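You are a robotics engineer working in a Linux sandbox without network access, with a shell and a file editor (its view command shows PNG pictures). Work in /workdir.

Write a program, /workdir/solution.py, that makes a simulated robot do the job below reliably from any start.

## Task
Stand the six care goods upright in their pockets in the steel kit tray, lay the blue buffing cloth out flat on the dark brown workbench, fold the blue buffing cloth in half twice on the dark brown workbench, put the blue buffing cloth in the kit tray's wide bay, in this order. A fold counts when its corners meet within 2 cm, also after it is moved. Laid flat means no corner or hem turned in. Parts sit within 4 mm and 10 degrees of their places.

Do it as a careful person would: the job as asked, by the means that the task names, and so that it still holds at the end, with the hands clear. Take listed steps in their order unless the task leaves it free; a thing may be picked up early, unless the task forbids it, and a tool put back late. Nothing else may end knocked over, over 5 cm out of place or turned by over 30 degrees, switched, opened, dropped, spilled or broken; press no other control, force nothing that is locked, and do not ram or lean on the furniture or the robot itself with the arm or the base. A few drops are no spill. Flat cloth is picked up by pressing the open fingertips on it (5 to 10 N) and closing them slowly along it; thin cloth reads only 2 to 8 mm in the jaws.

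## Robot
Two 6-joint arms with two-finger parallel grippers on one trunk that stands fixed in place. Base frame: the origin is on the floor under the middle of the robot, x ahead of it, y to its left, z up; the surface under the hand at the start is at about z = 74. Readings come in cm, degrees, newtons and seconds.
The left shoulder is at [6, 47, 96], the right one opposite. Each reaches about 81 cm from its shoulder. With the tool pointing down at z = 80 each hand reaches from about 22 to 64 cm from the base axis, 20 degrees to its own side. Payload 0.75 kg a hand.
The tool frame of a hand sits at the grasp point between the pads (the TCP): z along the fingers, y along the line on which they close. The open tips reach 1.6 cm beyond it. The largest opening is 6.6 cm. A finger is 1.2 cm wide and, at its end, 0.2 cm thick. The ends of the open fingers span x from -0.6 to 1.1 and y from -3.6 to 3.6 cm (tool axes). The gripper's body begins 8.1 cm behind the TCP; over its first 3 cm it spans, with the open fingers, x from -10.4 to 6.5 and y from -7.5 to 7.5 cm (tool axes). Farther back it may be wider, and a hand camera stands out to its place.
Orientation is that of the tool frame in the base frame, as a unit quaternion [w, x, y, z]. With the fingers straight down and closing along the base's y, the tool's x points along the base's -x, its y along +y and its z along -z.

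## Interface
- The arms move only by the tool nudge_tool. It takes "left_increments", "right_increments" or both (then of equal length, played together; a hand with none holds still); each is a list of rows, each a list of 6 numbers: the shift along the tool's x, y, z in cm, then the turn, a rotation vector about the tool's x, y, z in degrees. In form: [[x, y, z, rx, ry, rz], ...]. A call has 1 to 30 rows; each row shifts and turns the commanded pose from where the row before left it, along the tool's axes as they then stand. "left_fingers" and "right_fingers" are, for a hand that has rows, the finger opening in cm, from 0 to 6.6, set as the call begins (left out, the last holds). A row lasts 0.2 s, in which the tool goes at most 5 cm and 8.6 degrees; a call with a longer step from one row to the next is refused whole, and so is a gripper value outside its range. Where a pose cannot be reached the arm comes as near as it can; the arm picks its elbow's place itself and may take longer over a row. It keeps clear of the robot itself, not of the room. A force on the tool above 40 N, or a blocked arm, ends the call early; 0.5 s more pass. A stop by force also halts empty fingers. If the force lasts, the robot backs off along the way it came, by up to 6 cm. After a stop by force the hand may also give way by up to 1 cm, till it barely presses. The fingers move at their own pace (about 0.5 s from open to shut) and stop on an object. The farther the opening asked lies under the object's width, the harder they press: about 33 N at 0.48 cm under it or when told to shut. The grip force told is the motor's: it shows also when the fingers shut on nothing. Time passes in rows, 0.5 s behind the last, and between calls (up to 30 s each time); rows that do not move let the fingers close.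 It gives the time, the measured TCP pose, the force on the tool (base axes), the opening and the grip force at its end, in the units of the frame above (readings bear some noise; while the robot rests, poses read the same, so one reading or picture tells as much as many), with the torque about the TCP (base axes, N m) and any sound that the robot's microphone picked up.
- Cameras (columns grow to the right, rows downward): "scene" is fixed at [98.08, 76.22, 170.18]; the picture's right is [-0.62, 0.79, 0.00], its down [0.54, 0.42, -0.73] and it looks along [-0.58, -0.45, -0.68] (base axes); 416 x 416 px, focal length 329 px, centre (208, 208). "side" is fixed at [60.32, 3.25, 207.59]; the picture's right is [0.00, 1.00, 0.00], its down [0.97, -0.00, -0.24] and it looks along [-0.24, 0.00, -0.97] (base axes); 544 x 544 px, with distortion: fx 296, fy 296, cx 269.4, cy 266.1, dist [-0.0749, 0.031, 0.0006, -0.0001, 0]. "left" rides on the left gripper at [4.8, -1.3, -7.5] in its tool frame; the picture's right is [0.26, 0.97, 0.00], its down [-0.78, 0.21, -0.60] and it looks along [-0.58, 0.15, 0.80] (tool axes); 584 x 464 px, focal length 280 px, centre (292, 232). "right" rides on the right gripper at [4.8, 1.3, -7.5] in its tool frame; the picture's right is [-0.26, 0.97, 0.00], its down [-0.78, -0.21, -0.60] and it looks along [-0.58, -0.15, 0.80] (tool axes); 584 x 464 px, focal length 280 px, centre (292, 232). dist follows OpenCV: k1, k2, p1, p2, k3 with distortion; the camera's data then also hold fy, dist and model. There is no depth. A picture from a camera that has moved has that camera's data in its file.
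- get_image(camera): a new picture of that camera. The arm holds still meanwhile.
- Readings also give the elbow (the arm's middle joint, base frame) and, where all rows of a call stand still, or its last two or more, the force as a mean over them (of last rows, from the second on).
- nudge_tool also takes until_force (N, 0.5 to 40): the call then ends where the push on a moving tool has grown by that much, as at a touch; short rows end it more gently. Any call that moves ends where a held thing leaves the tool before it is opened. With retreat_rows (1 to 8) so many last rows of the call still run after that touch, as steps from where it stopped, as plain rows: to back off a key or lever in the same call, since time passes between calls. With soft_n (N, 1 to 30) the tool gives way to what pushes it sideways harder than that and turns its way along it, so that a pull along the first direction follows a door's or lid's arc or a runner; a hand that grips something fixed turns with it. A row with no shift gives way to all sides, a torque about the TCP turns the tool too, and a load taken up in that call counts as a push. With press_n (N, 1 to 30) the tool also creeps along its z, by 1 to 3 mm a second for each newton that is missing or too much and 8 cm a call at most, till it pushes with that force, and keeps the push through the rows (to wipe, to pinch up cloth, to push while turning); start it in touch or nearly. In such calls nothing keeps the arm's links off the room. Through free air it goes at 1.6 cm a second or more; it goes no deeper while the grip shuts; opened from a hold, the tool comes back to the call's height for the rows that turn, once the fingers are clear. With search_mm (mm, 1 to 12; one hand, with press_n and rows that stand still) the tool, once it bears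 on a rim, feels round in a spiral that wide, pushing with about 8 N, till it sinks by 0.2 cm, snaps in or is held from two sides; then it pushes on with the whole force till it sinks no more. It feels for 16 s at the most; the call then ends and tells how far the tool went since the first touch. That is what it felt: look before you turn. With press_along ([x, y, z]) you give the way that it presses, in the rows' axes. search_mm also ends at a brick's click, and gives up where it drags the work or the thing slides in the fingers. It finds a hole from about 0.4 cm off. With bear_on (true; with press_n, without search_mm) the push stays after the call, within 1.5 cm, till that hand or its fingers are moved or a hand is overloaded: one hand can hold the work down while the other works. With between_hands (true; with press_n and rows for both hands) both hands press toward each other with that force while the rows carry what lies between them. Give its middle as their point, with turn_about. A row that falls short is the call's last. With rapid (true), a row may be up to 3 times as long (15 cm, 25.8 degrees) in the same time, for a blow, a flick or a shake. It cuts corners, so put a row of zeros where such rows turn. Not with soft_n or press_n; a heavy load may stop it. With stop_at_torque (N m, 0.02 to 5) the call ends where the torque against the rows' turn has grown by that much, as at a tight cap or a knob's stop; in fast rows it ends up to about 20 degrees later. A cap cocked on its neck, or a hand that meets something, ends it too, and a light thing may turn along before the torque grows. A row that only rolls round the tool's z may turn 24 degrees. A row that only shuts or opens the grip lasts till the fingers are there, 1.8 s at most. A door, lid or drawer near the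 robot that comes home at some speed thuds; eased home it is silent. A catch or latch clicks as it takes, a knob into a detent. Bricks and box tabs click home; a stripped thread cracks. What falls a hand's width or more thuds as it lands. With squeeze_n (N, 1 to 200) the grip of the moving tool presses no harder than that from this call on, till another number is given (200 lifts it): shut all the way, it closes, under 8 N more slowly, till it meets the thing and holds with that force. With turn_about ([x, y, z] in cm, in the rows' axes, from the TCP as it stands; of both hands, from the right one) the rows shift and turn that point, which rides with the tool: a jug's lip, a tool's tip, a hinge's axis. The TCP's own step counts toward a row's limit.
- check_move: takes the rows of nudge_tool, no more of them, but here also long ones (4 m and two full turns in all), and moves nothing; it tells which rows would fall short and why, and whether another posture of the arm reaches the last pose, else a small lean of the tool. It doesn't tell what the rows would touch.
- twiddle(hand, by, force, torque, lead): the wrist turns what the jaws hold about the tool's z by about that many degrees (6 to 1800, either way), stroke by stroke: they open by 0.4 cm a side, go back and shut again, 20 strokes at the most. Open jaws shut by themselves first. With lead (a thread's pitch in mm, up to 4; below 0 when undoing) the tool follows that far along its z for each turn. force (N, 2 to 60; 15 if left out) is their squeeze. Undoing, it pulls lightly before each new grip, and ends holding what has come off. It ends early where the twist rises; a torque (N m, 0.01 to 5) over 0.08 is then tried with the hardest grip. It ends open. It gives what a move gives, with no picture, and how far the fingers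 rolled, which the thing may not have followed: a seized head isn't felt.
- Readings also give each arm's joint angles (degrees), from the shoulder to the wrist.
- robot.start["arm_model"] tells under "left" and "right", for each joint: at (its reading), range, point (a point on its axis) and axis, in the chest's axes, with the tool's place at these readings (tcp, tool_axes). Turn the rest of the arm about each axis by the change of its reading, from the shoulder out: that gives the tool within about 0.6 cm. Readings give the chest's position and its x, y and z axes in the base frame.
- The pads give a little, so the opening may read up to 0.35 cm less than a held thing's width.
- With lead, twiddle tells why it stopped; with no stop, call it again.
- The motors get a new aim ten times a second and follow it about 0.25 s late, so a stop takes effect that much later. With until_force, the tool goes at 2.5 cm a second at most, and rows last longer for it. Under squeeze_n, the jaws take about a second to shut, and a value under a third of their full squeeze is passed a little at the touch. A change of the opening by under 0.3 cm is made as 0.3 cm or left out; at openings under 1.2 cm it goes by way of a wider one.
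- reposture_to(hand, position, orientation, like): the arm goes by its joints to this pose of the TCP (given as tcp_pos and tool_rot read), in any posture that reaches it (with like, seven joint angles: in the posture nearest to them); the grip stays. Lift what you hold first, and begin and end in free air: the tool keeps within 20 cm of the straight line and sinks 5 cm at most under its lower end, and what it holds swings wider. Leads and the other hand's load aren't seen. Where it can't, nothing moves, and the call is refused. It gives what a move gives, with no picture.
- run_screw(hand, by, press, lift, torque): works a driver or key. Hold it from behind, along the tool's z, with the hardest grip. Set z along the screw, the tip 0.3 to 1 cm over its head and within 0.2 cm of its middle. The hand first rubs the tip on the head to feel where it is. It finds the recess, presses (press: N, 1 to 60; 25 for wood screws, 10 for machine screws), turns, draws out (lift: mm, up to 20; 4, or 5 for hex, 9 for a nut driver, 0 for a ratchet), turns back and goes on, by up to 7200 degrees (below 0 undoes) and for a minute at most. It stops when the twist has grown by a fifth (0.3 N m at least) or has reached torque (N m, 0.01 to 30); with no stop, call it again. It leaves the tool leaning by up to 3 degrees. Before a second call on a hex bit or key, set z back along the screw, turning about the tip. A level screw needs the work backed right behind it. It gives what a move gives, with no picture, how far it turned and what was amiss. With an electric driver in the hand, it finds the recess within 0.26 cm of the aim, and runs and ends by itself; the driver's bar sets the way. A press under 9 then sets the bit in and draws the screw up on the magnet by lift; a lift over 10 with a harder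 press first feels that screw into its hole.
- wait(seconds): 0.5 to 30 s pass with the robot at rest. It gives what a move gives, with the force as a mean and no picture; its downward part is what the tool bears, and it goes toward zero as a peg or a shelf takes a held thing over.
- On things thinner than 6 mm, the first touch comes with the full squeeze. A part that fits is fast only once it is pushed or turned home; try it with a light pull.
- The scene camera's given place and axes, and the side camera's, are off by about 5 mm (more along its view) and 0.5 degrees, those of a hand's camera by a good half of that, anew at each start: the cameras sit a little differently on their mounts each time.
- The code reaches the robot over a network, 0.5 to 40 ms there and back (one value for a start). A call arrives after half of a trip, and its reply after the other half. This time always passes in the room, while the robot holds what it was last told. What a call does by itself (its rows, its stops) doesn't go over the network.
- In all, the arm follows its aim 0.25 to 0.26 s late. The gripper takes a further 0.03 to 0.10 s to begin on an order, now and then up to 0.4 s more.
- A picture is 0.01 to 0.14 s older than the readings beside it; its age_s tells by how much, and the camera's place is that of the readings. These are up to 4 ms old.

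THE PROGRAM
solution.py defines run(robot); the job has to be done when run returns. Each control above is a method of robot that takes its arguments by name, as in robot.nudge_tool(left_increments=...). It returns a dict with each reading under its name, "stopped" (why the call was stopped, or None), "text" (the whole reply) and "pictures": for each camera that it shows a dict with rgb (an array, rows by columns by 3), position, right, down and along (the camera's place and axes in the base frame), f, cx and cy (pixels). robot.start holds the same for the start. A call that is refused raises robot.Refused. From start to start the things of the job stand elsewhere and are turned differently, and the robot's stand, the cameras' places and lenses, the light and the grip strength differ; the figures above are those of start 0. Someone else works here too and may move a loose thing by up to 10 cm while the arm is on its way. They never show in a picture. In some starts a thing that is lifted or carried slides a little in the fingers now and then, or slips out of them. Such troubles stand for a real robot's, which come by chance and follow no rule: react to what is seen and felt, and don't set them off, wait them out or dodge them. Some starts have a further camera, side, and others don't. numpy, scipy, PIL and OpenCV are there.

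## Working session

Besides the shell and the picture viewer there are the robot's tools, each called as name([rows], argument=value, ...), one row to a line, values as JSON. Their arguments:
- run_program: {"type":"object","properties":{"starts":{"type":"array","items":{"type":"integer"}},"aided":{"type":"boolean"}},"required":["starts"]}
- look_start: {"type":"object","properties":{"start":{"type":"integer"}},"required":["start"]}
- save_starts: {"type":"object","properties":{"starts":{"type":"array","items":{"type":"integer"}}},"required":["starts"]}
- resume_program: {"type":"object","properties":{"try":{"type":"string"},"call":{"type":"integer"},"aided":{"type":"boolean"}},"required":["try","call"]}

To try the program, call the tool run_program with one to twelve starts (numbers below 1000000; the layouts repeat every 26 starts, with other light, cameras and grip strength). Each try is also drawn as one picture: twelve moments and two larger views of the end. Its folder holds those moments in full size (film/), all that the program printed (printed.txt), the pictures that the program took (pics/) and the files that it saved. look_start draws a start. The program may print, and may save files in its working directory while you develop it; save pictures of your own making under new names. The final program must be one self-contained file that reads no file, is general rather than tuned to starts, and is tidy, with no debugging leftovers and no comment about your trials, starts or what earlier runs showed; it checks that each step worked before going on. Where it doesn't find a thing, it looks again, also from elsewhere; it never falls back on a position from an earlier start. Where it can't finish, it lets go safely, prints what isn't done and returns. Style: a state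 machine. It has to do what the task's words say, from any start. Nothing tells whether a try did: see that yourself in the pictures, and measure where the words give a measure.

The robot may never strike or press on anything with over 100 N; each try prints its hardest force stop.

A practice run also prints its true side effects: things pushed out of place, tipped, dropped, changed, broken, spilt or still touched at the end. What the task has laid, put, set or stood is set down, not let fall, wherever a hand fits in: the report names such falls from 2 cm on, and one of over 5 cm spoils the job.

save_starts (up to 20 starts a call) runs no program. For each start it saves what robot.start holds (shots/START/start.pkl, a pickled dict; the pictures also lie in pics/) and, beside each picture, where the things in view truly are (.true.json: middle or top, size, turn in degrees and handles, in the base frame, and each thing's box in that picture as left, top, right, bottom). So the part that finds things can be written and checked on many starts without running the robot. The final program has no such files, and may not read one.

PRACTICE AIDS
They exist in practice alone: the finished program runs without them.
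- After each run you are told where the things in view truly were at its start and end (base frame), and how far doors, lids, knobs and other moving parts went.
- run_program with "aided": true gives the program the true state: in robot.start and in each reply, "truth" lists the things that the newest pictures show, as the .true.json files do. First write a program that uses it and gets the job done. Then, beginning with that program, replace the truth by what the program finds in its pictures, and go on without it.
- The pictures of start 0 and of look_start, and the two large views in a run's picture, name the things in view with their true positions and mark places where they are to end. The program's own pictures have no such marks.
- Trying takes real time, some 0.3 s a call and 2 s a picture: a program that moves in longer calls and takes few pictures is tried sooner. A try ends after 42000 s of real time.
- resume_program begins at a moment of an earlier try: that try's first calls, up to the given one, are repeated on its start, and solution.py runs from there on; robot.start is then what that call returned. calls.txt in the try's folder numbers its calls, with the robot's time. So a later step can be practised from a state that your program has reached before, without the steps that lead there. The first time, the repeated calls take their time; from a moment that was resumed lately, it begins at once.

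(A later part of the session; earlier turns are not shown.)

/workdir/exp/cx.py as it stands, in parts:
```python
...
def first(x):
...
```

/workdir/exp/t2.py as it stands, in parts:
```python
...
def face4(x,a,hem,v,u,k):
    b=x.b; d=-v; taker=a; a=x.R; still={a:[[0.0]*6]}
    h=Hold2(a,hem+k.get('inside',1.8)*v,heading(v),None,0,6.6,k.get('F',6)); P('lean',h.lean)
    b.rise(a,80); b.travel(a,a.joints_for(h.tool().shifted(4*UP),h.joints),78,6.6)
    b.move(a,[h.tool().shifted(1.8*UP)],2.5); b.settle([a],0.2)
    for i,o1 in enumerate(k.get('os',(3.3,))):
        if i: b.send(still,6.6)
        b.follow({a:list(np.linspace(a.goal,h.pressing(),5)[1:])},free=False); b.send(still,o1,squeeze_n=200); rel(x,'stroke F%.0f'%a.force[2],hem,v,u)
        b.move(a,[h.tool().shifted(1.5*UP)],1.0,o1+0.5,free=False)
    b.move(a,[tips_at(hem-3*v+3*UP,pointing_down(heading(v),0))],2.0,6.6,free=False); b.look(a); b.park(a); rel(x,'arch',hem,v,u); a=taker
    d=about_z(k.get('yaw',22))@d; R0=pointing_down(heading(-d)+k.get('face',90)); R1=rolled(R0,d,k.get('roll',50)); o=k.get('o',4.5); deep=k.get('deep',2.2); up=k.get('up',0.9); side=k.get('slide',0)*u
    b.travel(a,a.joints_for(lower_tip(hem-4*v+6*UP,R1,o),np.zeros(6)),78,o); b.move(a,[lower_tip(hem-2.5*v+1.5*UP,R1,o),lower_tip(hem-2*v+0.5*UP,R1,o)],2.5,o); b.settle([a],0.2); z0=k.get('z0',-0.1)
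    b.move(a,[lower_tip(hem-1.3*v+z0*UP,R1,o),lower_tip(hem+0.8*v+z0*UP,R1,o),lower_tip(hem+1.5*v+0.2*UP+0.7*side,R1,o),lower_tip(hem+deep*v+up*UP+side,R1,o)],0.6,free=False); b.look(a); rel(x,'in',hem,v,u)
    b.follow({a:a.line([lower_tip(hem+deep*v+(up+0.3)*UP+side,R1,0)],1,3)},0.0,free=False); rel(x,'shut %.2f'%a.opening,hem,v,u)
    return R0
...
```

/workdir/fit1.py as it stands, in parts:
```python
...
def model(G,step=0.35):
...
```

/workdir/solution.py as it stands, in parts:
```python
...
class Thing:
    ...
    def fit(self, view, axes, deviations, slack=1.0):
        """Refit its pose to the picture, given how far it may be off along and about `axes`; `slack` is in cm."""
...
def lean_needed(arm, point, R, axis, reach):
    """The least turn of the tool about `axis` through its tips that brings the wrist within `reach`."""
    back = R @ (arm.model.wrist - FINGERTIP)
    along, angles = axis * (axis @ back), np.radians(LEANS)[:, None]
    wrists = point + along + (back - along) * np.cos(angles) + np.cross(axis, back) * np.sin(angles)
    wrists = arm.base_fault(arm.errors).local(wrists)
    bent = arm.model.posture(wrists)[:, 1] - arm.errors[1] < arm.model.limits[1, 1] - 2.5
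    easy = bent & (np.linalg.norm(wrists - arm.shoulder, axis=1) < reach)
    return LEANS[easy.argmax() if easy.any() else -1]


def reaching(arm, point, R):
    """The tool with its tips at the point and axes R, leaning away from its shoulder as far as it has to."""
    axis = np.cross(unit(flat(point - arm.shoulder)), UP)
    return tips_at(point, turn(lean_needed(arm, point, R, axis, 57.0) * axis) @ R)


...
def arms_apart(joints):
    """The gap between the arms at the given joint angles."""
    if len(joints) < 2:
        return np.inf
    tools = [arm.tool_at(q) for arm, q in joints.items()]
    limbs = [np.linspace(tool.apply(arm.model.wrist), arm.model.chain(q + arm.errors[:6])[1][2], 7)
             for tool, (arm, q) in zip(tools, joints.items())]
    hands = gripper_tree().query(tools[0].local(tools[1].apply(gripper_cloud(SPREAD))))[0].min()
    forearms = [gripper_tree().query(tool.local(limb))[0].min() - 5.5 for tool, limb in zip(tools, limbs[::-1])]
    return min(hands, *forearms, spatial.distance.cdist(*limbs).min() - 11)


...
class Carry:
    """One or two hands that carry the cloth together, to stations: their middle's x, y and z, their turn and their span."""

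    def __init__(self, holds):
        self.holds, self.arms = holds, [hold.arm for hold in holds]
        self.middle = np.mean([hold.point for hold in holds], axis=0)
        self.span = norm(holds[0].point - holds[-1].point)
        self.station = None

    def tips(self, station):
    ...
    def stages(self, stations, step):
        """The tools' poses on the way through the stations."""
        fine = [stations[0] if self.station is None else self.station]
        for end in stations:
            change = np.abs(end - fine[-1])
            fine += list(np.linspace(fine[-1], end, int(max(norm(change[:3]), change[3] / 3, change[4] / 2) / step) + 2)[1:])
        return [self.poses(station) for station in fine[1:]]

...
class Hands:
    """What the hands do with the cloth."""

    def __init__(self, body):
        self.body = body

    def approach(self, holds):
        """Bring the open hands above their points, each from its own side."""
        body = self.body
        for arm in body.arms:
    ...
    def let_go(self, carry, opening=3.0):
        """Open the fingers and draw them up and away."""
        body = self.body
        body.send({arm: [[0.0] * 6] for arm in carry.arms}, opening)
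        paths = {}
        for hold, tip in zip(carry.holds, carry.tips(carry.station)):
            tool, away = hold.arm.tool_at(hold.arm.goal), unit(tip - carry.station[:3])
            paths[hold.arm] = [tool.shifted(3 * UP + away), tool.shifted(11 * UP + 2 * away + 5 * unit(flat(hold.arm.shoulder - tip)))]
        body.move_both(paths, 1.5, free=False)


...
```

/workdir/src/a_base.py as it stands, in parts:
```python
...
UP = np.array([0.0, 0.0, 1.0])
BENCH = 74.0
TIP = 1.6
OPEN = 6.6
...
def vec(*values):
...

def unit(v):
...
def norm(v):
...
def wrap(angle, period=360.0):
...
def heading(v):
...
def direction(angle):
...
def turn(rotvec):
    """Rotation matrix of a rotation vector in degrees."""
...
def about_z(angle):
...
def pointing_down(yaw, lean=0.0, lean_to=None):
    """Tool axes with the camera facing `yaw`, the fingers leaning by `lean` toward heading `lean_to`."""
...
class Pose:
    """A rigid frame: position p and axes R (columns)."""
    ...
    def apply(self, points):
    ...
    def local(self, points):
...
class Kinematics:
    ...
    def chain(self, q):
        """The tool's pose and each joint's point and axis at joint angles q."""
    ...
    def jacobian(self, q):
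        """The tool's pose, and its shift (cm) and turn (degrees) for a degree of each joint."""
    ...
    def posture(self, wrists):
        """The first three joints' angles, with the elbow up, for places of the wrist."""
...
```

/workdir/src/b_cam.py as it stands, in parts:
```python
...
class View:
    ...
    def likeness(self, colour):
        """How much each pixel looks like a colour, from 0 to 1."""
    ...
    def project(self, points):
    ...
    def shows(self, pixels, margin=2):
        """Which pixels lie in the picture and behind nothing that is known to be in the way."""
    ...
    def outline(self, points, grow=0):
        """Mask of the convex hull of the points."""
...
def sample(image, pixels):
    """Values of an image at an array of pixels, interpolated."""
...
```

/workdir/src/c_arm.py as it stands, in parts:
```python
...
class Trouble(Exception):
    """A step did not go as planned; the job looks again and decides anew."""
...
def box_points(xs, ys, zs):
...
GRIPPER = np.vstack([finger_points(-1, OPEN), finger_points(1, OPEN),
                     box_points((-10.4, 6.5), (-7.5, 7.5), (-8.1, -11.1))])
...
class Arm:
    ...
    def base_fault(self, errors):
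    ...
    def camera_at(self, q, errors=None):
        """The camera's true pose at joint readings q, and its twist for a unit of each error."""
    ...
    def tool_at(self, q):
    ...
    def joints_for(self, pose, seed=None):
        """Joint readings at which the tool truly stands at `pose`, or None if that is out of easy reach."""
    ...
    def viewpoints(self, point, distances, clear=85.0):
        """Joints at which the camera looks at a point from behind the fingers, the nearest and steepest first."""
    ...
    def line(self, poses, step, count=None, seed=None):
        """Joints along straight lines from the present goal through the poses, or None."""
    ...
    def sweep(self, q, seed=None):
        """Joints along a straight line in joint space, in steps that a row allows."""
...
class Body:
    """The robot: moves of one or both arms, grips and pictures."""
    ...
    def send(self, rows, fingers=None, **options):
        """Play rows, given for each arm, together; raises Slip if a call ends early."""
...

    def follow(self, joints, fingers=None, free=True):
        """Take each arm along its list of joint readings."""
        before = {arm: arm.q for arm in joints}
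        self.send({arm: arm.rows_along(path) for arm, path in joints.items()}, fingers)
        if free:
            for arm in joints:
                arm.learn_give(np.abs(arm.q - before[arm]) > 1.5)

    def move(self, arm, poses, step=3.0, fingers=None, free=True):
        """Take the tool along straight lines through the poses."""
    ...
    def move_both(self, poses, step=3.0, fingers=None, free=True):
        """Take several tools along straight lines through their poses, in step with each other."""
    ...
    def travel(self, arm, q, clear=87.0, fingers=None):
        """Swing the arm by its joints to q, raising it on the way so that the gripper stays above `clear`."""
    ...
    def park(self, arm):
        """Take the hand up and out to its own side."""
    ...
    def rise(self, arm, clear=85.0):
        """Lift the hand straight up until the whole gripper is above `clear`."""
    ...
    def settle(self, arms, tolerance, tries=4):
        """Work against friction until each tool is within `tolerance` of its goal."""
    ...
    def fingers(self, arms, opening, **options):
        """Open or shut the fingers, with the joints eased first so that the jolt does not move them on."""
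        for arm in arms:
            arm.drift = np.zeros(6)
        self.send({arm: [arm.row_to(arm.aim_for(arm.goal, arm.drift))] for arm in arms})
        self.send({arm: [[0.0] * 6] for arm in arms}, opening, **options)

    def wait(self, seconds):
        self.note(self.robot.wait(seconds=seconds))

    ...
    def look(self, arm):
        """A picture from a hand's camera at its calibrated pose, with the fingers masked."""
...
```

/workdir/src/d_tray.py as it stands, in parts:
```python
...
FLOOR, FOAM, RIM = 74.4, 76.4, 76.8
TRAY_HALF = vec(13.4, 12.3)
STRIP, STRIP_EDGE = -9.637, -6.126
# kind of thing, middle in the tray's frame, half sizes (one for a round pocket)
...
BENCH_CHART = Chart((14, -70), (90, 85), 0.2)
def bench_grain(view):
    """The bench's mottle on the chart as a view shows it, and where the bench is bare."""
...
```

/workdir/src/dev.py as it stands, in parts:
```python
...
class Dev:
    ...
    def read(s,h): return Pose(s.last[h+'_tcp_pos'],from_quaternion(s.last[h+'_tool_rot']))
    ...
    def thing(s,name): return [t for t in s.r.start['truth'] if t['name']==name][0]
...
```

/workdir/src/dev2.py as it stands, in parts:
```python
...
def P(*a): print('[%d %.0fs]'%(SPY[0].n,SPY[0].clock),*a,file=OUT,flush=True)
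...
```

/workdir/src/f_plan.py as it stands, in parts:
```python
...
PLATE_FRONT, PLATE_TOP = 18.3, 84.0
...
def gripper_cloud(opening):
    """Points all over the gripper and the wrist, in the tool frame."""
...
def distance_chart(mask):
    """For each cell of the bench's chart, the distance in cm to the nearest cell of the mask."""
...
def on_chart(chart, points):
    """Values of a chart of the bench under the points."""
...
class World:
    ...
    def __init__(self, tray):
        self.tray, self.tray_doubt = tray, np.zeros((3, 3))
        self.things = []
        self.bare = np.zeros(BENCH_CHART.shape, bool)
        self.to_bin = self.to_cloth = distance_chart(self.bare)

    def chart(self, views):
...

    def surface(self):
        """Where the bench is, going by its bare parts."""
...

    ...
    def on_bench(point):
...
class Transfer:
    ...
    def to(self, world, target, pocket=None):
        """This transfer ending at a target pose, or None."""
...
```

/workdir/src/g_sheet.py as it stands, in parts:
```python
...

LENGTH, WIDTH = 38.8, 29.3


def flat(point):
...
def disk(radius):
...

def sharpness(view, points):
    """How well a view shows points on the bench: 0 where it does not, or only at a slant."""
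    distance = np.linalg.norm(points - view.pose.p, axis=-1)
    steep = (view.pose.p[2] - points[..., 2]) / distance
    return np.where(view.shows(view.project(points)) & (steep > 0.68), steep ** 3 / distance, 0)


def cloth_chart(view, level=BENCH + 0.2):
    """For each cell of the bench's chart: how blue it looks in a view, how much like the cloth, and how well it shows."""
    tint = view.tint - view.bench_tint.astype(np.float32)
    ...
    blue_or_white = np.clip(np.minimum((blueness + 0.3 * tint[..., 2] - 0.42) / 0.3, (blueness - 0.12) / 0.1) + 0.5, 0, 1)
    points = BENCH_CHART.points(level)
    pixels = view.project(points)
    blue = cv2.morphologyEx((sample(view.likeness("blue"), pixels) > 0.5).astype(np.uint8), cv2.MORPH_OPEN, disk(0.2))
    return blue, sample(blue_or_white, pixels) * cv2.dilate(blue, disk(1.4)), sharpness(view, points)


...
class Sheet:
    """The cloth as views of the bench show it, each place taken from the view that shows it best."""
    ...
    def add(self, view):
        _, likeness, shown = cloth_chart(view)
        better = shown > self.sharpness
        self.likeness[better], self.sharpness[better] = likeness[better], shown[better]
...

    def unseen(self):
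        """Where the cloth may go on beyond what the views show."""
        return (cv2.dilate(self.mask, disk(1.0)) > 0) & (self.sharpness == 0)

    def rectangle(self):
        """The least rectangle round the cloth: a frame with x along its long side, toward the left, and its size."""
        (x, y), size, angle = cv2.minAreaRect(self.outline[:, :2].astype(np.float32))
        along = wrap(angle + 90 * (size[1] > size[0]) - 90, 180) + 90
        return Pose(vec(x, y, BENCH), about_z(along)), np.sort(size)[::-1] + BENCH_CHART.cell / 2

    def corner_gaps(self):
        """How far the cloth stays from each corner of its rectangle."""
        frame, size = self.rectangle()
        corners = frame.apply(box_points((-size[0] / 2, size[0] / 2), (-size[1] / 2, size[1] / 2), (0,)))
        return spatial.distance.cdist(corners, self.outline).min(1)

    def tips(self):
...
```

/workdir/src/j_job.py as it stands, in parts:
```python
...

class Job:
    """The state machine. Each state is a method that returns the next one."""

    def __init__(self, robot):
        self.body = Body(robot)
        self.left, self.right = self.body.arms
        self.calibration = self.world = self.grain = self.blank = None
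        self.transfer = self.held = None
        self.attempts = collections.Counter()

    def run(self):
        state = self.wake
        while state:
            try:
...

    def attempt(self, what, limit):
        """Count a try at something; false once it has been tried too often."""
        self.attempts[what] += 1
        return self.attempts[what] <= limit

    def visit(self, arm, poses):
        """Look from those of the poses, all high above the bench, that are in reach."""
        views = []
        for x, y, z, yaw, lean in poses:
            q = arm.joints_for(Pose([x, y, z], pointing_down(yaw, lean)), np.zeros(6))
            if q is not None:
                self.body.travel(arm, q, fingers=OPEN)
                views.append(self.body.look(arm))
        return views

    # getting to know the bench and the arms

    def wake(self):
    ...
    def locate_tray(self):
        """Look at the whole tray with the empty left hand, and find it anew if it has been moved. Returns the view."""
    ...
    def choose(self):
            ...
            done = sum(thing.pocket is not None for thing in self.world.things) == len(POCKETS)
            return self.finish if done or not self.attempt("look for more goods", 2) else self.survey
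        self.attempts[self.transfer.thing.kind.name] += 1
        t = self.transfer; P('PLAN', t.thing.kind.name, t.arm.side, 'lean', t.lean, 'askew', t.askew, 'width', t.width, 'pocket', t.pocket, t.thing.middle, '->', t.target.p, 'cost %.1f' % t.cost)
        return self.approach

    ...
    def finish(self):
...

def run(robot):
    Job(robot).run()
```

View /workdir/v/a.jpg

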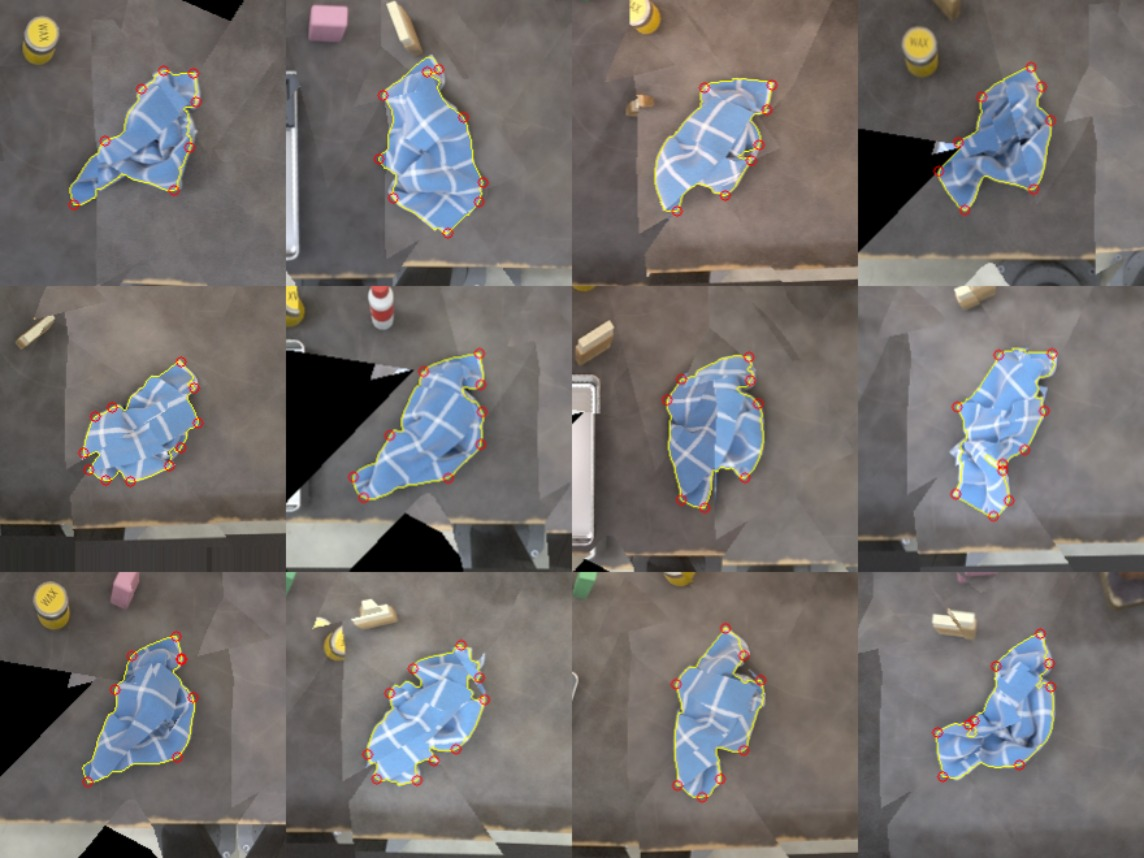

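```bash
cd /workdir && python3 - <<'EOF'
p='src/g_sheet.py'; s=open(p).read()
s=s.replace('''def sharpness(view, points):
    """How well a view shows points on the bench: 0 where it does not, or only at a slant."""''','''def sharpness(view, points, steepest=0.68):
    """How well a view shows points on the bench: 0 where it does not, or only at a slant."""''')
s=s.replace("(steep > 0.68)","(steep > steepest)")
s=s.replace('''    """For each cell of the bench's chart: how blue it looks in a view, how much like the cloth, and how well it shows."""''','''    """How much each cell of the bench's chart looks like the cloth, blue or white amid blue, in a view."""''')
s=s.replace('''    points = BENCH_CHART.points(level)
    pixels = view.project(points)
    blue =''','''    pixels = view.project(CLOTH_POINTS)
    blue =''')
s=s.replace("def cloth_chart(view, level=BENCH + 0.2):","def cloth_chart(view):")
s=s.replace("    return blue, sample(blue_or_white, pixels) * cv2.dilate(blue, disk(1.4)), sharpness(view, points)","    return sample(blue_or_white, pixels) * cv2.dilate(blue, disk(1.4))")
s=s.replace("LENGTH, WIDTH = 38.8, 29.3\n","LENGTH, WIDTH = 38.8, 29.3\nCLOTH_POINTS = BENCH_CHART.points(BENCH + 0.2)\n")
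s=s.replace('''        _, likeness, shown = cloth_chart(view)
        better =''','''        likeness, shown = cloth_chart(view), sharpness(view, CLOTH_POINTS)
        better =''')
s=s.replace('''        _, likeness, shown = cloth_chart(view)
        column''','''        likeness, shown = cloth_chart(view), sharpness(view, CLOTH_POINTS, 0.4)
        column''')
s=s.replace('''        """Where the cloth may go on beyond what the views show."""
        return (cv2.dilate(self.mask, disk(1.0)) > 0) & (self.sharpness == 0)
''','''        """Points to which the cloth may go on beyond what the views show."""
        return CLOTH_POINTS[(cv2.dilate(self.mask, disk(1.0)) > 0) & (self.sharpness == 0)]
''')
s=s.replace('''        """The least rectangle round the cloth: a frame with x along its long side, toward the left, and its size."""
        (x, y), size, angle = cv2.minAreaRect(self.outline[:, :2].astype(np.float32))
        along = wrap(angle + 90 * (size[1] > size[0]) - 90, 180) + 90
        return Pose(vec(x, y, BENCH), about_z(along)), np.sort(size)[::-1] + BENCH_CHART.cell / 2

    def corner_gaps(self):
        """How far the cloth stays from each corner of its rectangle."""
        frame, size = self.rectangle()
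        corners = frame.apply(box_points((-size[0] / 2, size[0] / 2), (-size[1] / 2, size[1] / 2), (0,)))
        return spatial.distance.cdist(corners, self.outline).min(1)
''','''        """The least rectangle round the cloth: a frame with y along its long side, toward the left, and its size."""
        (x, y), size, angle = cv2.minAreaRect(self.outline[:, :2].astype(np.float32))
        return Pose(vec(x, y, BENCH), about_z(wrap(angle + 90 * (size[0] > size[1]), 180))), np.sort(size)

    def corner(self, far, left):
        """Where the cloth's edges meet at a corner of its rectangle, given by signs, and how far it stays from there."""
        frame, size = self.rectangle()
        points = frame.local(self.outline)[:, :2] * (far, left)
        gaps = np.linalg.norm(points - size / 2, axis=1)
        corner = np.percentile(points[gaps < gaps.min() + 4.5], 85, axis=0)
        return frame.apply(np.append(corner * (far, left), 0)), np.linalg.norm(points - corner, axis=1).min()
''')
open(p,'w').write(s)

p='src/c_arm.py'; s=open(p).read()
s=s.replace('''    def follow(self, joints, fingers=None, free=True):''','''    def follow(self, joints, fingers=None, free=True, **options):''')
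s=s.replace('''for arm, path in joints.items()}, fingers)
        if free:''','''for arm, path in joints.items()}, fingers, **options)
        if free:''')
s=s.replace('''    def wait(self, seconds):''','''    def set_fingers(self, arms, opening, **options):
        self.send({arm: [[0.0] * 6] for arm in arms}, opening, **options)

    def wait(self, seconds):''')
s=s.replace('''        self.send({arm: [[0.0] * 6] for arm in arms}, opening, **options)

    def set_fingers''','''        self.set_fingers(arms, opening, **options)

    def set_fingers''')
open(p,'w').write(s)
EOF
cat > src/h_hold.py <<'EOF'


# ---------------------------------------------------------------- holding the cloth

FINGERTIP = vec(0.35, 0, TIP)
JOINT_SOFTNESS = vec(0.16, 0.16, 0.19, 0.5, 0.5, 0.5)
LEANS = np.arange(0.0, 72.0)
SPREAD = 4.0


def tips_at(point, R):
    return Pose(point - R @ FINGERTIP, R)


def lean_needed(arm, point, R, axis, reach):
    """The least turn of the tool about `axis` through its tips that brings the wrist within `reach`."""
    back = R @ (arm.model.wrist - FINGERTIP)
    along, angles = axis * (axis @ back), np.radians(LEANS)[:, None]
    wrists = point + along + (back - along) * np.cos(angles) + np.cross(axis, back) * np.sin(angles)
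    wrists = arm.base_fault(arm.errors).local(wrists)
    bent = arm.model.posture(wrists)[:, 1] - arm.errors[1] < arm.model.limits[1, 1] - 2.5
    easy = bent & (np.linalg.norm(wrists - arm.shoulder, axis=1) < reach)
    return LEANS[easy.argmax() if easy.any() else -1]


def reaching(arm, point, R):
    """The tool with its tips at the point and axes R, leaning away from its shoulder as far as it has to."""
    axis = np.cross(unit(flat(point - arm.shoulder)), UP)
    return tips_at(point, turn(lean_needed(arm, point, R, axis, 57.0) * axis) @ R)


@functools.lru_cache(maxsize=None)
def gripper_tree():
    return spatial.cKDTree(gripper_cloud(SPREAD))


def arms_apart(joints):
    """The gap between the arms at the given joint angles."""
    if len(joints) < 2:
        return np.inf
    tools = [arm.tool_at(q) for arm, q in joints.items()]
    limbs = [np.linspace(tool.apply(arm.model.wrist), arm.model.chain(q + arm.errors[:6])[1][2], 7)
             for tool, (arm, q) in zip(tools, joints.items())]
    hands = gripper_tree().query(tools[0].local(tools[1].apply(gripper_cloud(SPREAD))))[0].min()
    forearms = [gripper_tree().query(tool.local(limb))[0].min() - 5.5 for tool, limb in zip(tools, limbs[::-1])]
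    return min(hands, *forearms, spatial.distance.cdist(*limbs).min() - 11)


def passage(world, joints, stages, room=0.3):
    """The arms' joints after they have gone from `joints` through stages of poses, or None if they cannot."""
    joints = dict(joints)
    for stage in stages:
        for arm, pose in zip(joints, stage):
            path = arm.line([pose], 3.0, seed=joints[arm])
            if path is None or any(q[4] < 10 or abs(q[5]) > 172 for q in path):
                WHY['joints ' + arm.side] += 1
                return None
            if world.gaps(pose.apply(gripper_cloud(3.0)))[1:].min() < room:
                WHY['room %s %d' % (arm.side, world.gaps(pose.apply(gripper_cloud(3.0)))[1:].argmin())] += 1
                return None
            joints[arm] = path[-1]
        if arms_apart(joints) < 1.5:
            WHY['apart'] += 1
            return None
    return joints


class Pinch:
    """How a hand sets its open fingertips on the cloth round a point, with its camera facing `yaw`."""

    def __init__(self, arm, point, yaw, eye_distance=18.0):
        self.arm, self.point, self.yaw, self.eye_distance = arm, on_bench(point), yaw, eye_distance
        self.level, ahead = pointing_down(yaw), direction(yaw)
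        axis = np.cross(ahead * np.sign(ahead @ (self.point - arm.shoulder)), UP)
        self.lean = lean_needed(arm, self.point, self.level, axis, 57.5)
        R = turn(self.lean * axis) @ self.level
        edge = vec(0.5 * np.clip(-R[2, 0] / 0.15, -1, 1), 0, 0)
        self.tool = Pose(self.point + 0.2 * UP - R @ (FINGERTIP + edge), R)
        self.lookout = Pose(self.point - R @ arm.mount.apply(eye_distance * unit((0, -0.4, 1))), R)
        self.lookout = self.lookout.shifted(max(BENCH + 8 - self.lookout.apply(FINGERTIP)[2], 0) * UP)
        self.joints = arm.joints_for(self.tool, np.zeros(6))
        self.lookout_joints = None if self.joints is None else arm.joints_for(self.lookout, self.joints)

    def shifted(self, shift):
        return Pinch(self.arm, self.point + shift, self.yaw, self.eye_distance)

    def pressing(self, force):
        """Joints at which the fingertips bear down with about that force."""
        return self.joints - 0.46 * force * JOINT_SOFTNESS * self.arm.model.jacobian(self.joints)[1][2]

    def cost(self, world):
        """How awkward the pinch is; infinite where the hand does not reach or fit."""
        if self.lookout_joints is None or self.lean > 48 or abs(self.joints[5]) > 165 or self.joints[4] < 12:
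            return np.inf
        gap = min(world.gaps(tool.apply(gripper_cloud(opening)))[1:].min()
                  for tool, opening in ((self.tool, SPREAD), (self.lookout, OPEN)))
        if min(gap, self.tool.apply(GRIPPER[-8:])[:, 2].min() - BENCH - 1) < 0.6:
            return np.inf
        return (self.lean / 25) ** 2 + max(2.5 - gap, 0) + max(abs(self.joints[5]) - 90, 0) / 60


class Carry:
    """One or two hands that carry the cloth together, to stations: their middle's x, y and z, their turn and their span."""

    def __init__(self, pinches):
        self.pinches, self.arms = pinches, [pinch.arm for pinch in pinches]
        self.middle = np.mean([pinch.point for pinch in pinches], axis=0)
        self.line = pinches[0].point - pinches[-1].point
        self.station = vec(*self.middle[:2], BENCH + 2.2, 0, norm(self.line))

    def tips(self, station):
        return [station[:3] + about_z(station[3]) @ unit(pinch.point - self.middle) * station[4] / 2 for pinch in self.pinches]

    def stages(self, stations, step=4.0):
        """The tools' poses on the way through the stations."""
        fine = [self.station]
        for end in stations:
            change = np.abs(end - fine[-1])
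            fine += list(np.linspace(fine[-1], end, int(max(norm(change[:3]), change[3] / 3, change[4] / 2) / step) + 2)[1:])
        return [[reaching(pinch.arm, tip, about_z(station[3]) @ pinch.level) for pinch, tip in zip(self.pinches, self.tips(station))]
                for station in fine[1:]]

    def passable(self, world, stations):
        return passage(world, {pinch.arm: pinch.joints for pinch in self.pinches}, self.stages(stations, 6.0)) is not None


class FaceGrip:
    """How a hand takes all the layers of a folded cloth at an open corner, `inset` from its `side`.

    A stroke raises the end into an arch. The hand then lies over, slides its lower finger in under the arch and shuts."""

    ROLL, GAPE = 50.0, 4.2

    def __init__(self, arm, corner, inward, side, inset, facing, askew):
        self.arm, self.corner, self.inward, self.side, self.inset = arm, corner, inward, side, inset
        self.facing, self.askew = facing, askew
        self.hem = corner - inset * side
        self.stroke = Pinch(arm, self.hem + 1.4 * inward, heading(inward), 20.0)
        self.level = pointing_down(heading(inward) + askew + facing)
        self.axis = np.cross(about_z(askew) @ inward, UP)

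    def shifted(self, shift):
        return FaceGrip(self.arm, self.corner + shift, self.inward, self.side, self.inset, self.facing, self.askew)

    def pose(self, point, roll, spin=0.0):
        """The tool with its tips at a point, lying over by `roll` and turned about the vertical by `spin`."""
        return reaching(self.arm, point, about_z(spin) @ turn(roll * self.axis) @ self.level)

    def lower_tip(self, depth, height, opening=GAPE):
        """The tool lying over with its lower fingertip so far inside the hem and above the bench."""
        R = turn(self.ROLL * self.axis) @ self.level
        tip = self.hem + depth * about_z(self.askew) @ self.inward + height * UP
        return Pose(tip - R @ (FINGERTIP + vec(0, -np.sign(R[2, 1]) * opening / 2, 0)), R)

    def lying_over(self):
        turned = reaching(self.arm, self.hem - 3 * self.inward + 5 * UP, turn(0.5 * self.ROLL * self.axis) @ self.level)
        return [turned, self.lower_tip(-2.2, 1.5), self.lower_tip(-1.6, 0.5)]

    def sliding_in(self):
        return [self.lower_tip(-1.1, -0.1), self.lower_tip(0.8, -0.1), self.lower_tip(2.1, 0.9)]

    def shut(self):
        return self.lower_tip(2.1, 1.2, 0)

    def joints_when_shut(self, world):
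        """The joints at the end of the grip, or None if the hand does not reach or fit on the way there."""
        if not np.isfinite(self.stroke.cost(world)):
            WHY['stroke ' + self.arm.side] += 1
            return None
        poses = [self.stroke.tool.shifted(3 * UP), *self.lying_over(), *self.sliding_in(), self.shut()]
        return passage(world, {self.arm: self.stroke.joints}, [[pose] for pose in poses], 1.0)


class Hands:
    """What the hands do with the cloth."""

    def __init__(self, body):
        self.body = body
        self.taken_at = {}

    def sight(self, sheet, pinch, point, radius):
        """Bring the open hand above a pinch. Returns how far from its charted place the hand sees the cloth round a point."""
        body, arm = self.body, pinch.arm
        body.rise(arm, 82)
        body.travel(arm, pinch.lookout_joints, 86, OPEN)
        shift = sheet.offset(body.look(arm), point, radius)
        if shift is None:
            raise Trouble("the cloth does not lie as it was seen")
        return shift

    def press(self, pinch, opening, force):
        body, arm = self.body, pinch.arm
        if pinch.joints is None:
            raise Trouble("the %s hand does not reach the cloth" % arm.side)
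        body.move(arm, [pinch.tool.shifted(4 * UP), pinch.tool.shifted(1.2 * UP)], 2.5, opening)
        body.settle([arm], 0.22)
        body.follow({arm: np.linspace(arm.goal, pinch.pressing(force), 5)[1:]}, free=False)
        P('  pressed', arm.side, 'lean', pinch.lean, (arm.tool.p - pinch.tool.p).round(1), 'F', arm.force[2])

    def pinch(self, pinch):
        """Press the open fingertips on the cloth, shut them slowly and lift it a little."""
        body, arm = self.body, pinch.arm
        for force in (8, 10, 6):
            self.press(pinch, SPREAD, force)
            for opening in (3.0, 2.0, 0.0):
                body.set_fingers([arm], opening, squeeze_n=60)
            self.taken_at[arm] = pinch.tool
            body.move(arm, [pinch.tool.shifted(2 * UP)], 1.0, 0.0, free=False)
            P('  pinched', arm.side, arm.opening)
            if self.holding(arm):
                return
        raise Trouble("the %s hand does not get hold of the cloth" % arm.side)

    def take_by_faces(self, grip, strokes):
        """Arch the end, slide a finger in under it and shut."""
        body, arm = self.body, grip.arm
        for _ in range(strokes):
            self.press(grip.stroke, OPEN, 5.5)
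            body.set_fingers([arm], 3.3, squeeze_n=200)
            body.move(arm, [grip.stroke.tool.shifted(1.3 * UP)], 1.0, 3.8, free=False)
        body.move(arm, [grip.stroke.tool.shifted(3.5 * UP)], 1.5, OPEN, free=False)
        body.move(arm, grip.lying_over(), 2.5, grip.GAPE)
        body.settle([arm], 0.2)
        CLOTH('arch', grip)
        body.move(arm, grip.sliding_in(), 0.6, free=False)
        body.follow({arm: arm.line([grip.shut()], 1.0, 3)}, 0.0, free=False)
        self.taken_at[arm] = grip.shut()
        CLOTH('shut %.2f' % arm.opening, grip)

    def holding(self, arm, least=0.08):
        return arm in self.taken_at and least < arm.opening < 2.0

    def carry(self, carry, stations, step=2.5):
        self.body.move_both(dict(zip(carry.arms, zip(*carry.stages(stations)))), step, free=False)
        carry.station = stations[-1]
        if not all(self.holding(arm) for arm in carry.arms):
            raise Trouble("the cloth has left the fingers")

    def stretch(self, carry, step, most):
        """Part the hands until the cloth between them holds them back; returns their span then."""
        while True:
            span = norm(np.subtract(*[arm.tool.apply(FINGERTIP) for arm in carry.arms]))
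            P('  span %.1f lag %.2f' % (span, carry.station[4] - span))
            if carry.station[4] - span > 0.75 or carry.station[4] + step > most:
                return span
            self.carry(carry, [carry.station + vec(0, 0, 0, 0, step)])

    def let_go(self, carry, opening):
        """Open the fingers and draw them up and away."""
        self.body.set_fingers(carry.arms, opening)
        self.taken_at.clear()
        paths = {}
        for arm, tip in zip(carry.arms, carry.tips(carry.station)):
            tool, away = arm.tool_at(arm.goal), unit(flat(arm.shoulder - tip))
            paths[arm] = [tool.shifted(3 * UP + away), tool.shifted(10 * UP + 5 * away)]
        self.body.move_both(paths, 1.5, free=False)

    def put_back(self):
        """Lower what the hands hold to where they took it, let go, and rise."""
        body = self.body
        tools = {arm: tool for arm, tool in self.taken_at.items() if self.holding(arm, 0.02)}
        if tools:
            above = lambda arm: tools[arm].shifted(max(arm.tool.p[2] - tools[arm].p[2], 2) * UP)
            far = [arm for arm in tools if norm(flat(arm.tool.p - tools[arm].p)) > 8]
            if far and len(tools) == 1:
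                body.rise(far[0], BENCH + 29)
            for stage in (above, lambda arm: tools[arm].shifted(0.8 * UP)):
                goals = {arm: arm.joints_for(stage(arm), np.zeros(6)) for arm in tools}
                if all(q is not None for q in goals.values()):
                    count = max(len(arm.sweep(q)) for arm, q in goals.items())
                    body.follow({arm: np.linspace(arm.goal, q, 2 * count + 1)[1:] for arm, q in goals.items()}, free=False)
        body.set_fingers(body.arms, SPREAD, squeeze_n=200)
        self.taken_at.clear()
        for arm in body.arms:
            body.rise(arm)
EOF
cat > src/i_lay.py <<'EOF'


# ---------------------------------------------------------------- where and how to lay the cloth

def slant(arm, points, ahead=None):
    """Roughly the sine of the lean with which a hand reaches points on the bench, leaning outward or along `ahead`."""
    reach = points[..., :2] - arm.shoulder[:2]
    distance = np.linalg.norm(reach, axis=-1)
    along = distance if ahead is None else np.abs((reach * ahead[..., :2]).sum(-1))
    spare = 55.0 ** 2 - distance ** 2 + along ** 2
    return np.maximum(along - np.sqrt(np.abs(spare)) * np.sign(spare), 0) / 21.6


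def over(values, limit):
    return np.maximum(values - limit, 0)


class Berths:
    """The places and headings at which a shape might be laid on the bench, each with its cost.

    In a berth's frame y runs along the shape, to the left, and the hands lay it along x, moving the `way` given by a sign."""

    def __init__(self, world, depth, length, hang):
        grid = np.meshgrid(np.arange(28, 62, 1.5), np.arange(-40, 36, 1.5), np.arange(-36, 37, 6.0), (1, -1), (7.5, 4.0))
        self.x, self.y, self.yaw, self.way, self.drag = (values.ravel() for values in grid)
        self.world, self.depth, self.hang = world, depth, hang
        self.ahead = np.column_stack([np.cos(np.radians(self.yaw)), np.sin(np.radians(self.yaw))])
        self.left = self.ahead[:, ::-1] * (-1, 1)
        self.end = self.way * (depth / 2 - 0.8)
        self.start = self.end - self.way * (hang + self.drag)
        self.cost = (self.yaw / 40) ** 2 + (7.5 - self.drag) / 3
        across = np.linspace(-length / 2, length / 2, 9)
        room = np.min([on_chart(world.room, self.at(x, y)) for x in np.linspace(-depth / 2, depth / 2, 5) for y in across], 0)
        self.cost += 0.4 * over(3.5, room) ** 2 + 1e3 * (room < 0.8)
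        self.keep_clear([self.start], across, 2.0)

    def at(self, x, y):
        return np.column_stack([self.x, self.y]) + self.ahead * np.reshape(x, (-1, 1)) + self.left * np.reshape(y, (-1, 1))

    def keep_clear(self, xs, ys, margin):
        """Charge for points that come near to what stands on the bench."""
        gap = np.min([on_chart(self.world.to_any, self.at(x, y)) for x in xs for y in ys], 0)
        self.cost += 0.5 * over(margin + 1.5, gap) ** 2 + 1e3 * (gap < margin - 1.5)

    def reach(self, arm, x, y, weight, ahead=None):
        """The cost of a hand's coming to a point."""
        points = self.at(x, y)
        sine = slant(arm, points, ahead)
        return weight * sine ** 2 + 100 * over(sine, 0.72) + over(25.5, points[:, 0]) * min(weight, 4) / 4

    def carried_by(self, arms, span, weight):
        for arm in arms:
            y = arm.sign * span / 2
            self.cost += self.reach(arm, self.start, y, 1.0) + self.reach(arm, self.end, y, weight)

    def best(self, cost=0.0, count=14):
        """The cheapest berths that differ from each other."""
        cost = self.cost + cost
        for _ in range(count):
            i = cost.argmin()
            if cost[i] > 200:
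                return
            frame = Pose(vec(self.x[i], self.y[i], BENCH), about_z(self.yaw[i]))
            yield Lay(frame, self.way[i], self.start[i], self.end[i], self.hang, cost[i])
            near = np.hypot(self.x - self.x[i], self.y - self.y[i]) + np.abs(self.yaw - self.yaw[i]) / 4 < 2.9
            cost = np.where(near & (self.way == self.way[i]), np.inf, cost)


class Lay(collections.namedtuple("Lay", "frame way start end hang cost")):
    """The hanging cloth is lowered along a slope, so that its lower edge lands first and trails."""

    SHARES = (0.1, 0.25, 0.5, 0.75, 0.9, 1.0)

    def station(self, carry, x, height, span):
        spin = wrap(heading(self.frame.R[:, 1]) - heading(carry.line)) if len(carry.arms) > 1 else 0.0
        return vec(*self.frame.apply((x, 0, height)), spin, span)

    def lifting(self, carry, span):
        start = self.station(carry, self.start, self.hang + 3, span)
        between = carry.station + (start - carry.station) * vec(0.25, 0.25, 0.7, 0.25, 0.0)
        return [carry.station + vec(0, 0, 4, 0, 0), between, start]

    def lowering(self, carry, span, slack=0.0):
        return [self.station(carry, self.start + share * (self.end - self.start), 1.2 + (self.hang - 1.2) * (1 - share ** 1.3),
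                             span - slack * over(share, 0.75) * 4) for share in self.SHARES]


def pinches_near(world, sheet, arm, place, hem):
    """The pinches near a place on the outline that have both fingertips on the cloth, with their costs, the best first.

    Fingers that close along the `hem` leave the least of it to turn over."""
    centres = place + box_points(*[np.arange(-7, 7, 0.25)] * 2, (0,))
    distances, found = np.linalg.norm(centres - place, axis=1), []
    for askew in np.arange(-90, 90, 22.5):
        closing = about_z(askew) @ hem
        inside = np.min([on_chart(sheet.depth, centres + side * closing) for side in (-SPREAD / 2, 0, SPREAD / 2)], 0)
        far = distances + 100 * (inside < 0.85)
        for facing in (90, -90):
            pinch = Pinch(arm, centres[far.argmin()], heading(closing) + facing)
            found.append((pinch.cost(world) + far.min() / 2 + abs(askew) / 60, pinch))
    return sorted([entry for entry in found if entry[0] < 50], key=lambda entry: entry[0])


def pinch_pairs(options, count=5):
    """The best pairs of pinches, from two lists with costs, at which the arms keep clear of each other."""
    pairs = sorted(itertools.product(*options), key=lambda pair: pair[0][0] + pair[1][0])
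    apart = lambda a, b: min(arms_apart({a.arm: first, b.arm: second}) for first, second in
                             ((a.joints, b.joints), (a.lookout_joints, b.joints), (a.joints, b.lookout_joints)))
    return itertools.islice(((a, b) for (_, a), (_, b) in pairs if apart(a, b) > 2.5), count)


def long_hems(sheet, open_side):
    """Pairs of the outline's tips that may be the two ends of a long hem, with how unlikely each is, the likeliest first."""
    angle = lambda a, b: np.degrees(np.arccos(np.clip(a @ b, -1, 1)))
    middle, found = sheet.outline.mean(0), []
    for a, b in itertools.combinations(sheet.tips(), 2):
        flaws = [min(abs(angle(*tip.legs) - 90) / 25, 1.5) + min(min(angle(leg, unit(other.place - tip.place)) for leg in tip.legs) / 20, 1.5)
                 for tip, other in ((a, b), (b, a))]
        shortfall = LENGTH - norm(a.place - b.place)
        doubt = sum(flaws) + min(flaws) + max(shortfall / 2.0, -shortfall)
        found.append((doubt - 2 * np.sign(open_side @ (a.place + b.place - 2 * middle)), a.place, b.place))
    return sorted(found, key=lambda entry: entry[0])


def far_ends(sheet):
    """The two points of the outline that are the farthest apart."""
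    distances = spatial.distance.cdist(sheet.outline, sheet.outline)
    return [sheet.outline[i] for i in np.unravel_index(distances.argmax(), distances.shape)]


Spreading = collections.namedtuple("Spreading", "ends carry lay least most")


def plan_spreading(world, arms, sheet, ends, is_hem):
    """How to take the cloth at two ends, stretch it and lay it down again, or None.

    Held by a long hem it then lies flat; held by a diagonal, its other two corners show."""
    left, right = arms
    berths = Berths(world, WIDTH, LENGTH, 28.0) if is_hem else Berths(world, 23.5, 47.0, 22.0)
    berths.carried_by(arms, 33.0 if is_hem else 40.0, 3.0)
    if is_hem:
        berths.cost += sum(berths.reach(arm, 0, arm.sign * 17.4, 6.0, berths.left) for arm in arms)
    else:
        berths.cost += np.min([berths.reach(arm, -berths.way * 9.5, arm.sign * 5, 4.0) for arm in arms], 0)
    for ends in sorted((ends, ends[::-1]), key=lambda pair: sum(norm(end - arm.shoulder) ** 2 for end, arm in zip(pair, arms))):
        hem = unit(ends[0] - ends[1])
        leading = np.sign((ends[0] - sheet.outline.mean(0)) @ np.cross(hem, UP))
        for pinches in pinch_pairs([pinches_near(world, sheet, arm, end, hem) for arm, end in zip(arms, ends)]):
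            carry = Carry(pinches)
            least, most = (carry.station[4] - 3.0, LENGTH - 2) if is_hem else (max(carry.station[4] - 3.0, 26.0), 45.0)
            for lay in berths.best(2.0 * is_hem * (berths.way != leading), 8):
                if all(carry.passable(world, lay.lifting(carry, least) + lay.lowering(carry, span)) for span in (least, most)):
                    return Spreading(ends, carry, lay, least, most)
    return None


def plan_pulling(world, arms, sheet, places):
    """How one hand can take the cloth near one of the places and draw it out long across the bench, or None."""
    berths = Berths(world, 30.0, 22.0, 33.0)
    for place in places:
        for arm in sorted(arms, key=lambda arm: norm(place - arm.shoulder)):
            cost = berths.reach(arm, berths.start, 0, 1.0) + berths.reach(arm, berths.end, 0, 3.0) + np.abs(berths.y + 8) / 8
            for _, pinch in pinches_near(world, sheet, arm, place, unit(sheet.outline.mean(0) - place))[:3]:
                carry = Carry([pinch])
                for lay in berths.best(cost, 4):
                    if carry.passable(world, high_lifting(carry, lay) + lay.lowering(carry, 0)):
                        return Spreading([place], carry, lay, 0, 0)
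    return None


def high_lifting(carry, lay):
    """Stations that lift the cloth straight up before they take it anywhere."""
    start = lay.station(carry, lay.start, lay.hang + 3, 0)
    return [carry.station + vec(0, 0, lay.hang + 6, 0, 0), start + vec(0, 0, 5, 0, 0), start]


def face_grips(world, arm, corner, inward, side, inset):
    """The face grips at a corner that a hand has reach and room for, each with its joints when it has shut."""
    for askew, facing in itertools.product((0, 10, -10, 20, -20, 30, -30), (90 * arm.sign, -90 * arm.sign)):
        grip = FaceGrip(arm, corner, inward, side, inset, facing, askew)
        joints = grip.joints_when_shut(world)
        if joints is not None:
            yield grip, joints


def folding_over(grip, corner):
    """The poses that take a strip's gripped end over, in an arc, onto the corner at its other end."""
    along = unit(corner - grip.corner)
    side = unit(grip.side - along * (grip.side @ along))
    half = norm(corner - grip.corner) / 2
    crease, radius = corner - grip.inset * side - half * along, half - 3.4
    poses = [grip.pose(crease + radius * (np.sin(angle) * UP - np.cos(angle) * along) + 0.3 * UP + 0.6 * min(angle / 2.3, 1) * side,
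                       np.clip(118 - np.degrees(angle), -33, 45)) for angle in np.radians(np.linspace(35, 160, 11))]
    landing = crease + (radius - 0.35) * along + 0.6 * side
    return poses + [grip.pose(landing - 0.2 * along + 3 * UP, -33), grip.pose(landing + 1.4 * UP, -33)]


def leaving(grip, tool, outward):
    """The poses in which the opened fingers leave a hem that they have laid down."""
    tip = tool.apply(FINGERTIP)
    return [tool.shifted(1.2 * UP + 3.5 * outward), reaching(grip.arm, tip + 9 * UP + 4 * outward, tool.R)]


def plan_second_fold(world, arm, corners, side, inset=7.0):
    """The grip and the poses with which the right hand folds a strip from one open corner onto the other, or None."""
    for grip, joints in face_grips(world, arm, corners[0], unit(corners[1] - corners[0]), side, inset):
        poses = folding_over(grip, corners[1])
        if abs(grip.askew) <= 10 and passage(world, joints, [[pose] for pose in poses + leaving(grip, poses[-1], grip.inward)]):
            return grip
    return None


def plan_first_fold(world, arms, sheet):
    """How to take the flat cloth by the middles of its short hems and lay it down as a strip, or None."""
    left, right = arms
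    frame = sheet.rectangle()[0]
    middles = [(sheet.corner(1, arm.sign)[0] + sheet.corner(-1, arm.sign)[0]) / 2 for arm in arms]
    options = [[(pinch.cost(world), pinch) for facing in (-90, 90)
                for pinch in [Pinch(arm, middle - 2 * arm.sign * frame.R[:, 1], heading(frame.R[:, 0]) + facing * arm.sign, 25.0)]
                if np.isfinite(pinch.cost(world))] for arm, middle in zip(arms, middles)]
    berths = Berths(world, WIDTH / 2, LENGTH, 14.5)
    berths.carried_by(arms, LENGTH - 4, 6.0)
    end, hem = LENGTH / 2, -berths.way * WIDTH / 4
    wrist = lambda arm, x, y: np.linalg.norm(berths.at(x, y) - arm.shoulder[:2], axis=1)
    berths.cost += 0.15 * over(wrist(right, 0, end + 8.5), 55.5) ** 2 + 0.15 * over(wrist(right, 0, -end - 17), 53) ** 2
    berths.cost += 0.05 * over(wrist(left, hem * 0.3, end + 13), 52) ** 2 + berths.reach(left, hem * 0.3, end - 1.4, 3.0, berths.left)
    berths.cost += 1.5 * (berths.way < 0) + 3 * (berths.drag < 7)
    for sign, offset in ((1, 0.3 * hem), (-1, 0 * hem)):
        berths.keep_clear([offset + x for x in (-6.5, 2, 10.4)], (sign * (end + 10), sign * (end + 15.5)), 1.5)
    for pinches in pinch_pairs(options):
        carry = Carry(pinches)
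        for lay in berths.best(count=20):
            side = -lay.way * lay.frame.R[:, 0]
            corners = [lay.frame.apply((0, y, 0)) + side * WIDTH / 4 for y in (-end, end)]
            span = carry.station[4]
            if carry.passable(world, lay.lifting(carry, span) + lay.lowering(carry, span)) \
                    and plan_second_fold(world, right, corners, side) \
                    and any(face_grips(world, left, corners[1], -lay.frame.R[:, 1], side, 5.0)):
                return middles, carry, lay
    return None


def stowing(world, grip, size, way):
    """The poses that carry the folded cloth from its grip to above the tray's bay, and those that lay it in."""
    along = way * world.tray.R[:, 1]
    spin = wrap(heading(along) - heading(grip.inward))
    side = about_z(spin) @ grip.side
    end = world.tray.apply((BAY, 0, FLOOR)) - (size[1] / 2 - 3.0) * along + (size[0] / 2 - grip.inset - 0.8) * side
    run = 17 * unit(along - 0.25 * side)
    hang, high = size[1] - 1.4, grip.hem - 2 * grip.inward + 29 * UP
    carrying = [grip.pose(grip.hem + 5 * UP, 50), grip.pose(high - 15 * UP, 45), grip.pose(high, 35)]
    carrying += [grip.pose(high + share * flat(end + run - high), 35 * (1 - share), share * spin) for share in np.linspace(0, 1, 7)[1:]]
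    laying = [grip.pose(end + run + (hang + 2) * UP, 0, spin)]
    laying += [grip.pose(end + (1 - share) * run + (1.5 + (hang - 1.5) * (1 - share ** 1.3)) * UP, 0, spin) for share in Lay.SHARES]
    return carrying, laying, [grip.pose(end - 1.5 * along + 3.5 * UP, 0, spin), grip.pose(end - 2 * along + 12 * UP, 0, spin)]


def plan_stowing_cloth(world, arm, corner, inward, side, size, inset):
    """The grip with which the left hand takes the folded cloth and the way that it lies in the bay, or None."""
    for grip, joints in face_grips(world, arm, corner, inward, side, inset):
        for way in sorted((1, -1), key=lambda way: -way * world.tray.R[:, 1] @ inward):
            if passage(world, joints, [[pose] for pose in sum(stowing(world, grip, size, way), [])]):
                return grip, way
    return None
EOF
cat > src/k_cloth.py <<'EOF'


class ClothJob(Machine):
    """Lays the cloth out flat, folds it twice and puts it in the tray's bay, looking at it after each step."""

    def __init__(self, job):
        super().__init__()
        self.job, self.body, self.world = job, job.body, job.world
        self.left, self.right = self.arms = job.body.arms
        self.hands = Hands(job.body)
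        self.lookouts, self.sheet, self.done = [], None, []
        self.expected = CLOTH_POINTS[::8, ::8][self.world.to_cloth[::8, ::8] < 2]
        self.open_side = self.open_end = np.zeros(3)

    # looking

    def find_lookouts(self):
        """Joints at which either hand looks down on the bench from high above, each with the view that it would have."""
        self.body.set_fingers(self.arms, OPEN, squeeze_n=200)
        for arm in self.arms:
            blank = self.body.look(arm)
            for x, y, yaw, lean in itertools.product(range(26, 60, 8), range(-25, 66, 10), (0, -90), (0, 18)):
                q = arm.joints_for(Pose((x, y * arm.sign, 106), pointing_down(yaw * arm.sign, lean)), np.zeros(6))
                if q is not None:
                    view = copy.copy(blank)
                    view.pose = arm.camera_at(q)[0]
                    self.lookouts.append((arm, q, view))

    def survey(self, wanted):
        """Look from above until the wanted points and the cloth's whole outline are charted. Returns the views."""
        sheet, views = Sheet(self.world), []
        for _ in range(12):
            groups = [wanted] if sheet.outline is None else [wanted, sheet.outline[::8], sheet.unseen()[::4]]
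            points = np.vstack(groups)
            lacking = lambda shown: over(1, shown / 0.013)
            before = lacking(on_chart(sheet.sharpness, points))
            gains = [over(before, lacking(sharpness(view, points))).sum() * (1 - norm(arm.tool.p - view.pose.p) / 200)
                     for arm, _, view in self.lookouts]
            if max(gains) < (0.5 if len(sheet.unseen()) else 2 + 0.02 * len(wanted)):
                break
            arm, q, _ = self.lookouts[int(np.argmax(gains))]
            self.body.park(self.body.other(arm))
            self.body.rise(arm)
            self.body.travel(arm, q, fingers=OPEN)
            views.append(self.body.look(arm))
            sheet.add(views[-1])
        self.sheet = sheet
        return views

    def chart_bench(self):
        """Find the cloth, and where the bench has room for it."""
        if not self.lookouts:
            self.find_lookouts()
        self.job.locate_tray()
        wanted = box_points(np.arange(20, 74, 2.5), np.arange(-58, max(self.world.tray.p[1], 20) + 15 * self.attempts["search"], 2.5), (BENCH,))
        views = self.survey(wanted)
        if self.sheet.outline is None:
            if not self.attempt("search", 3):
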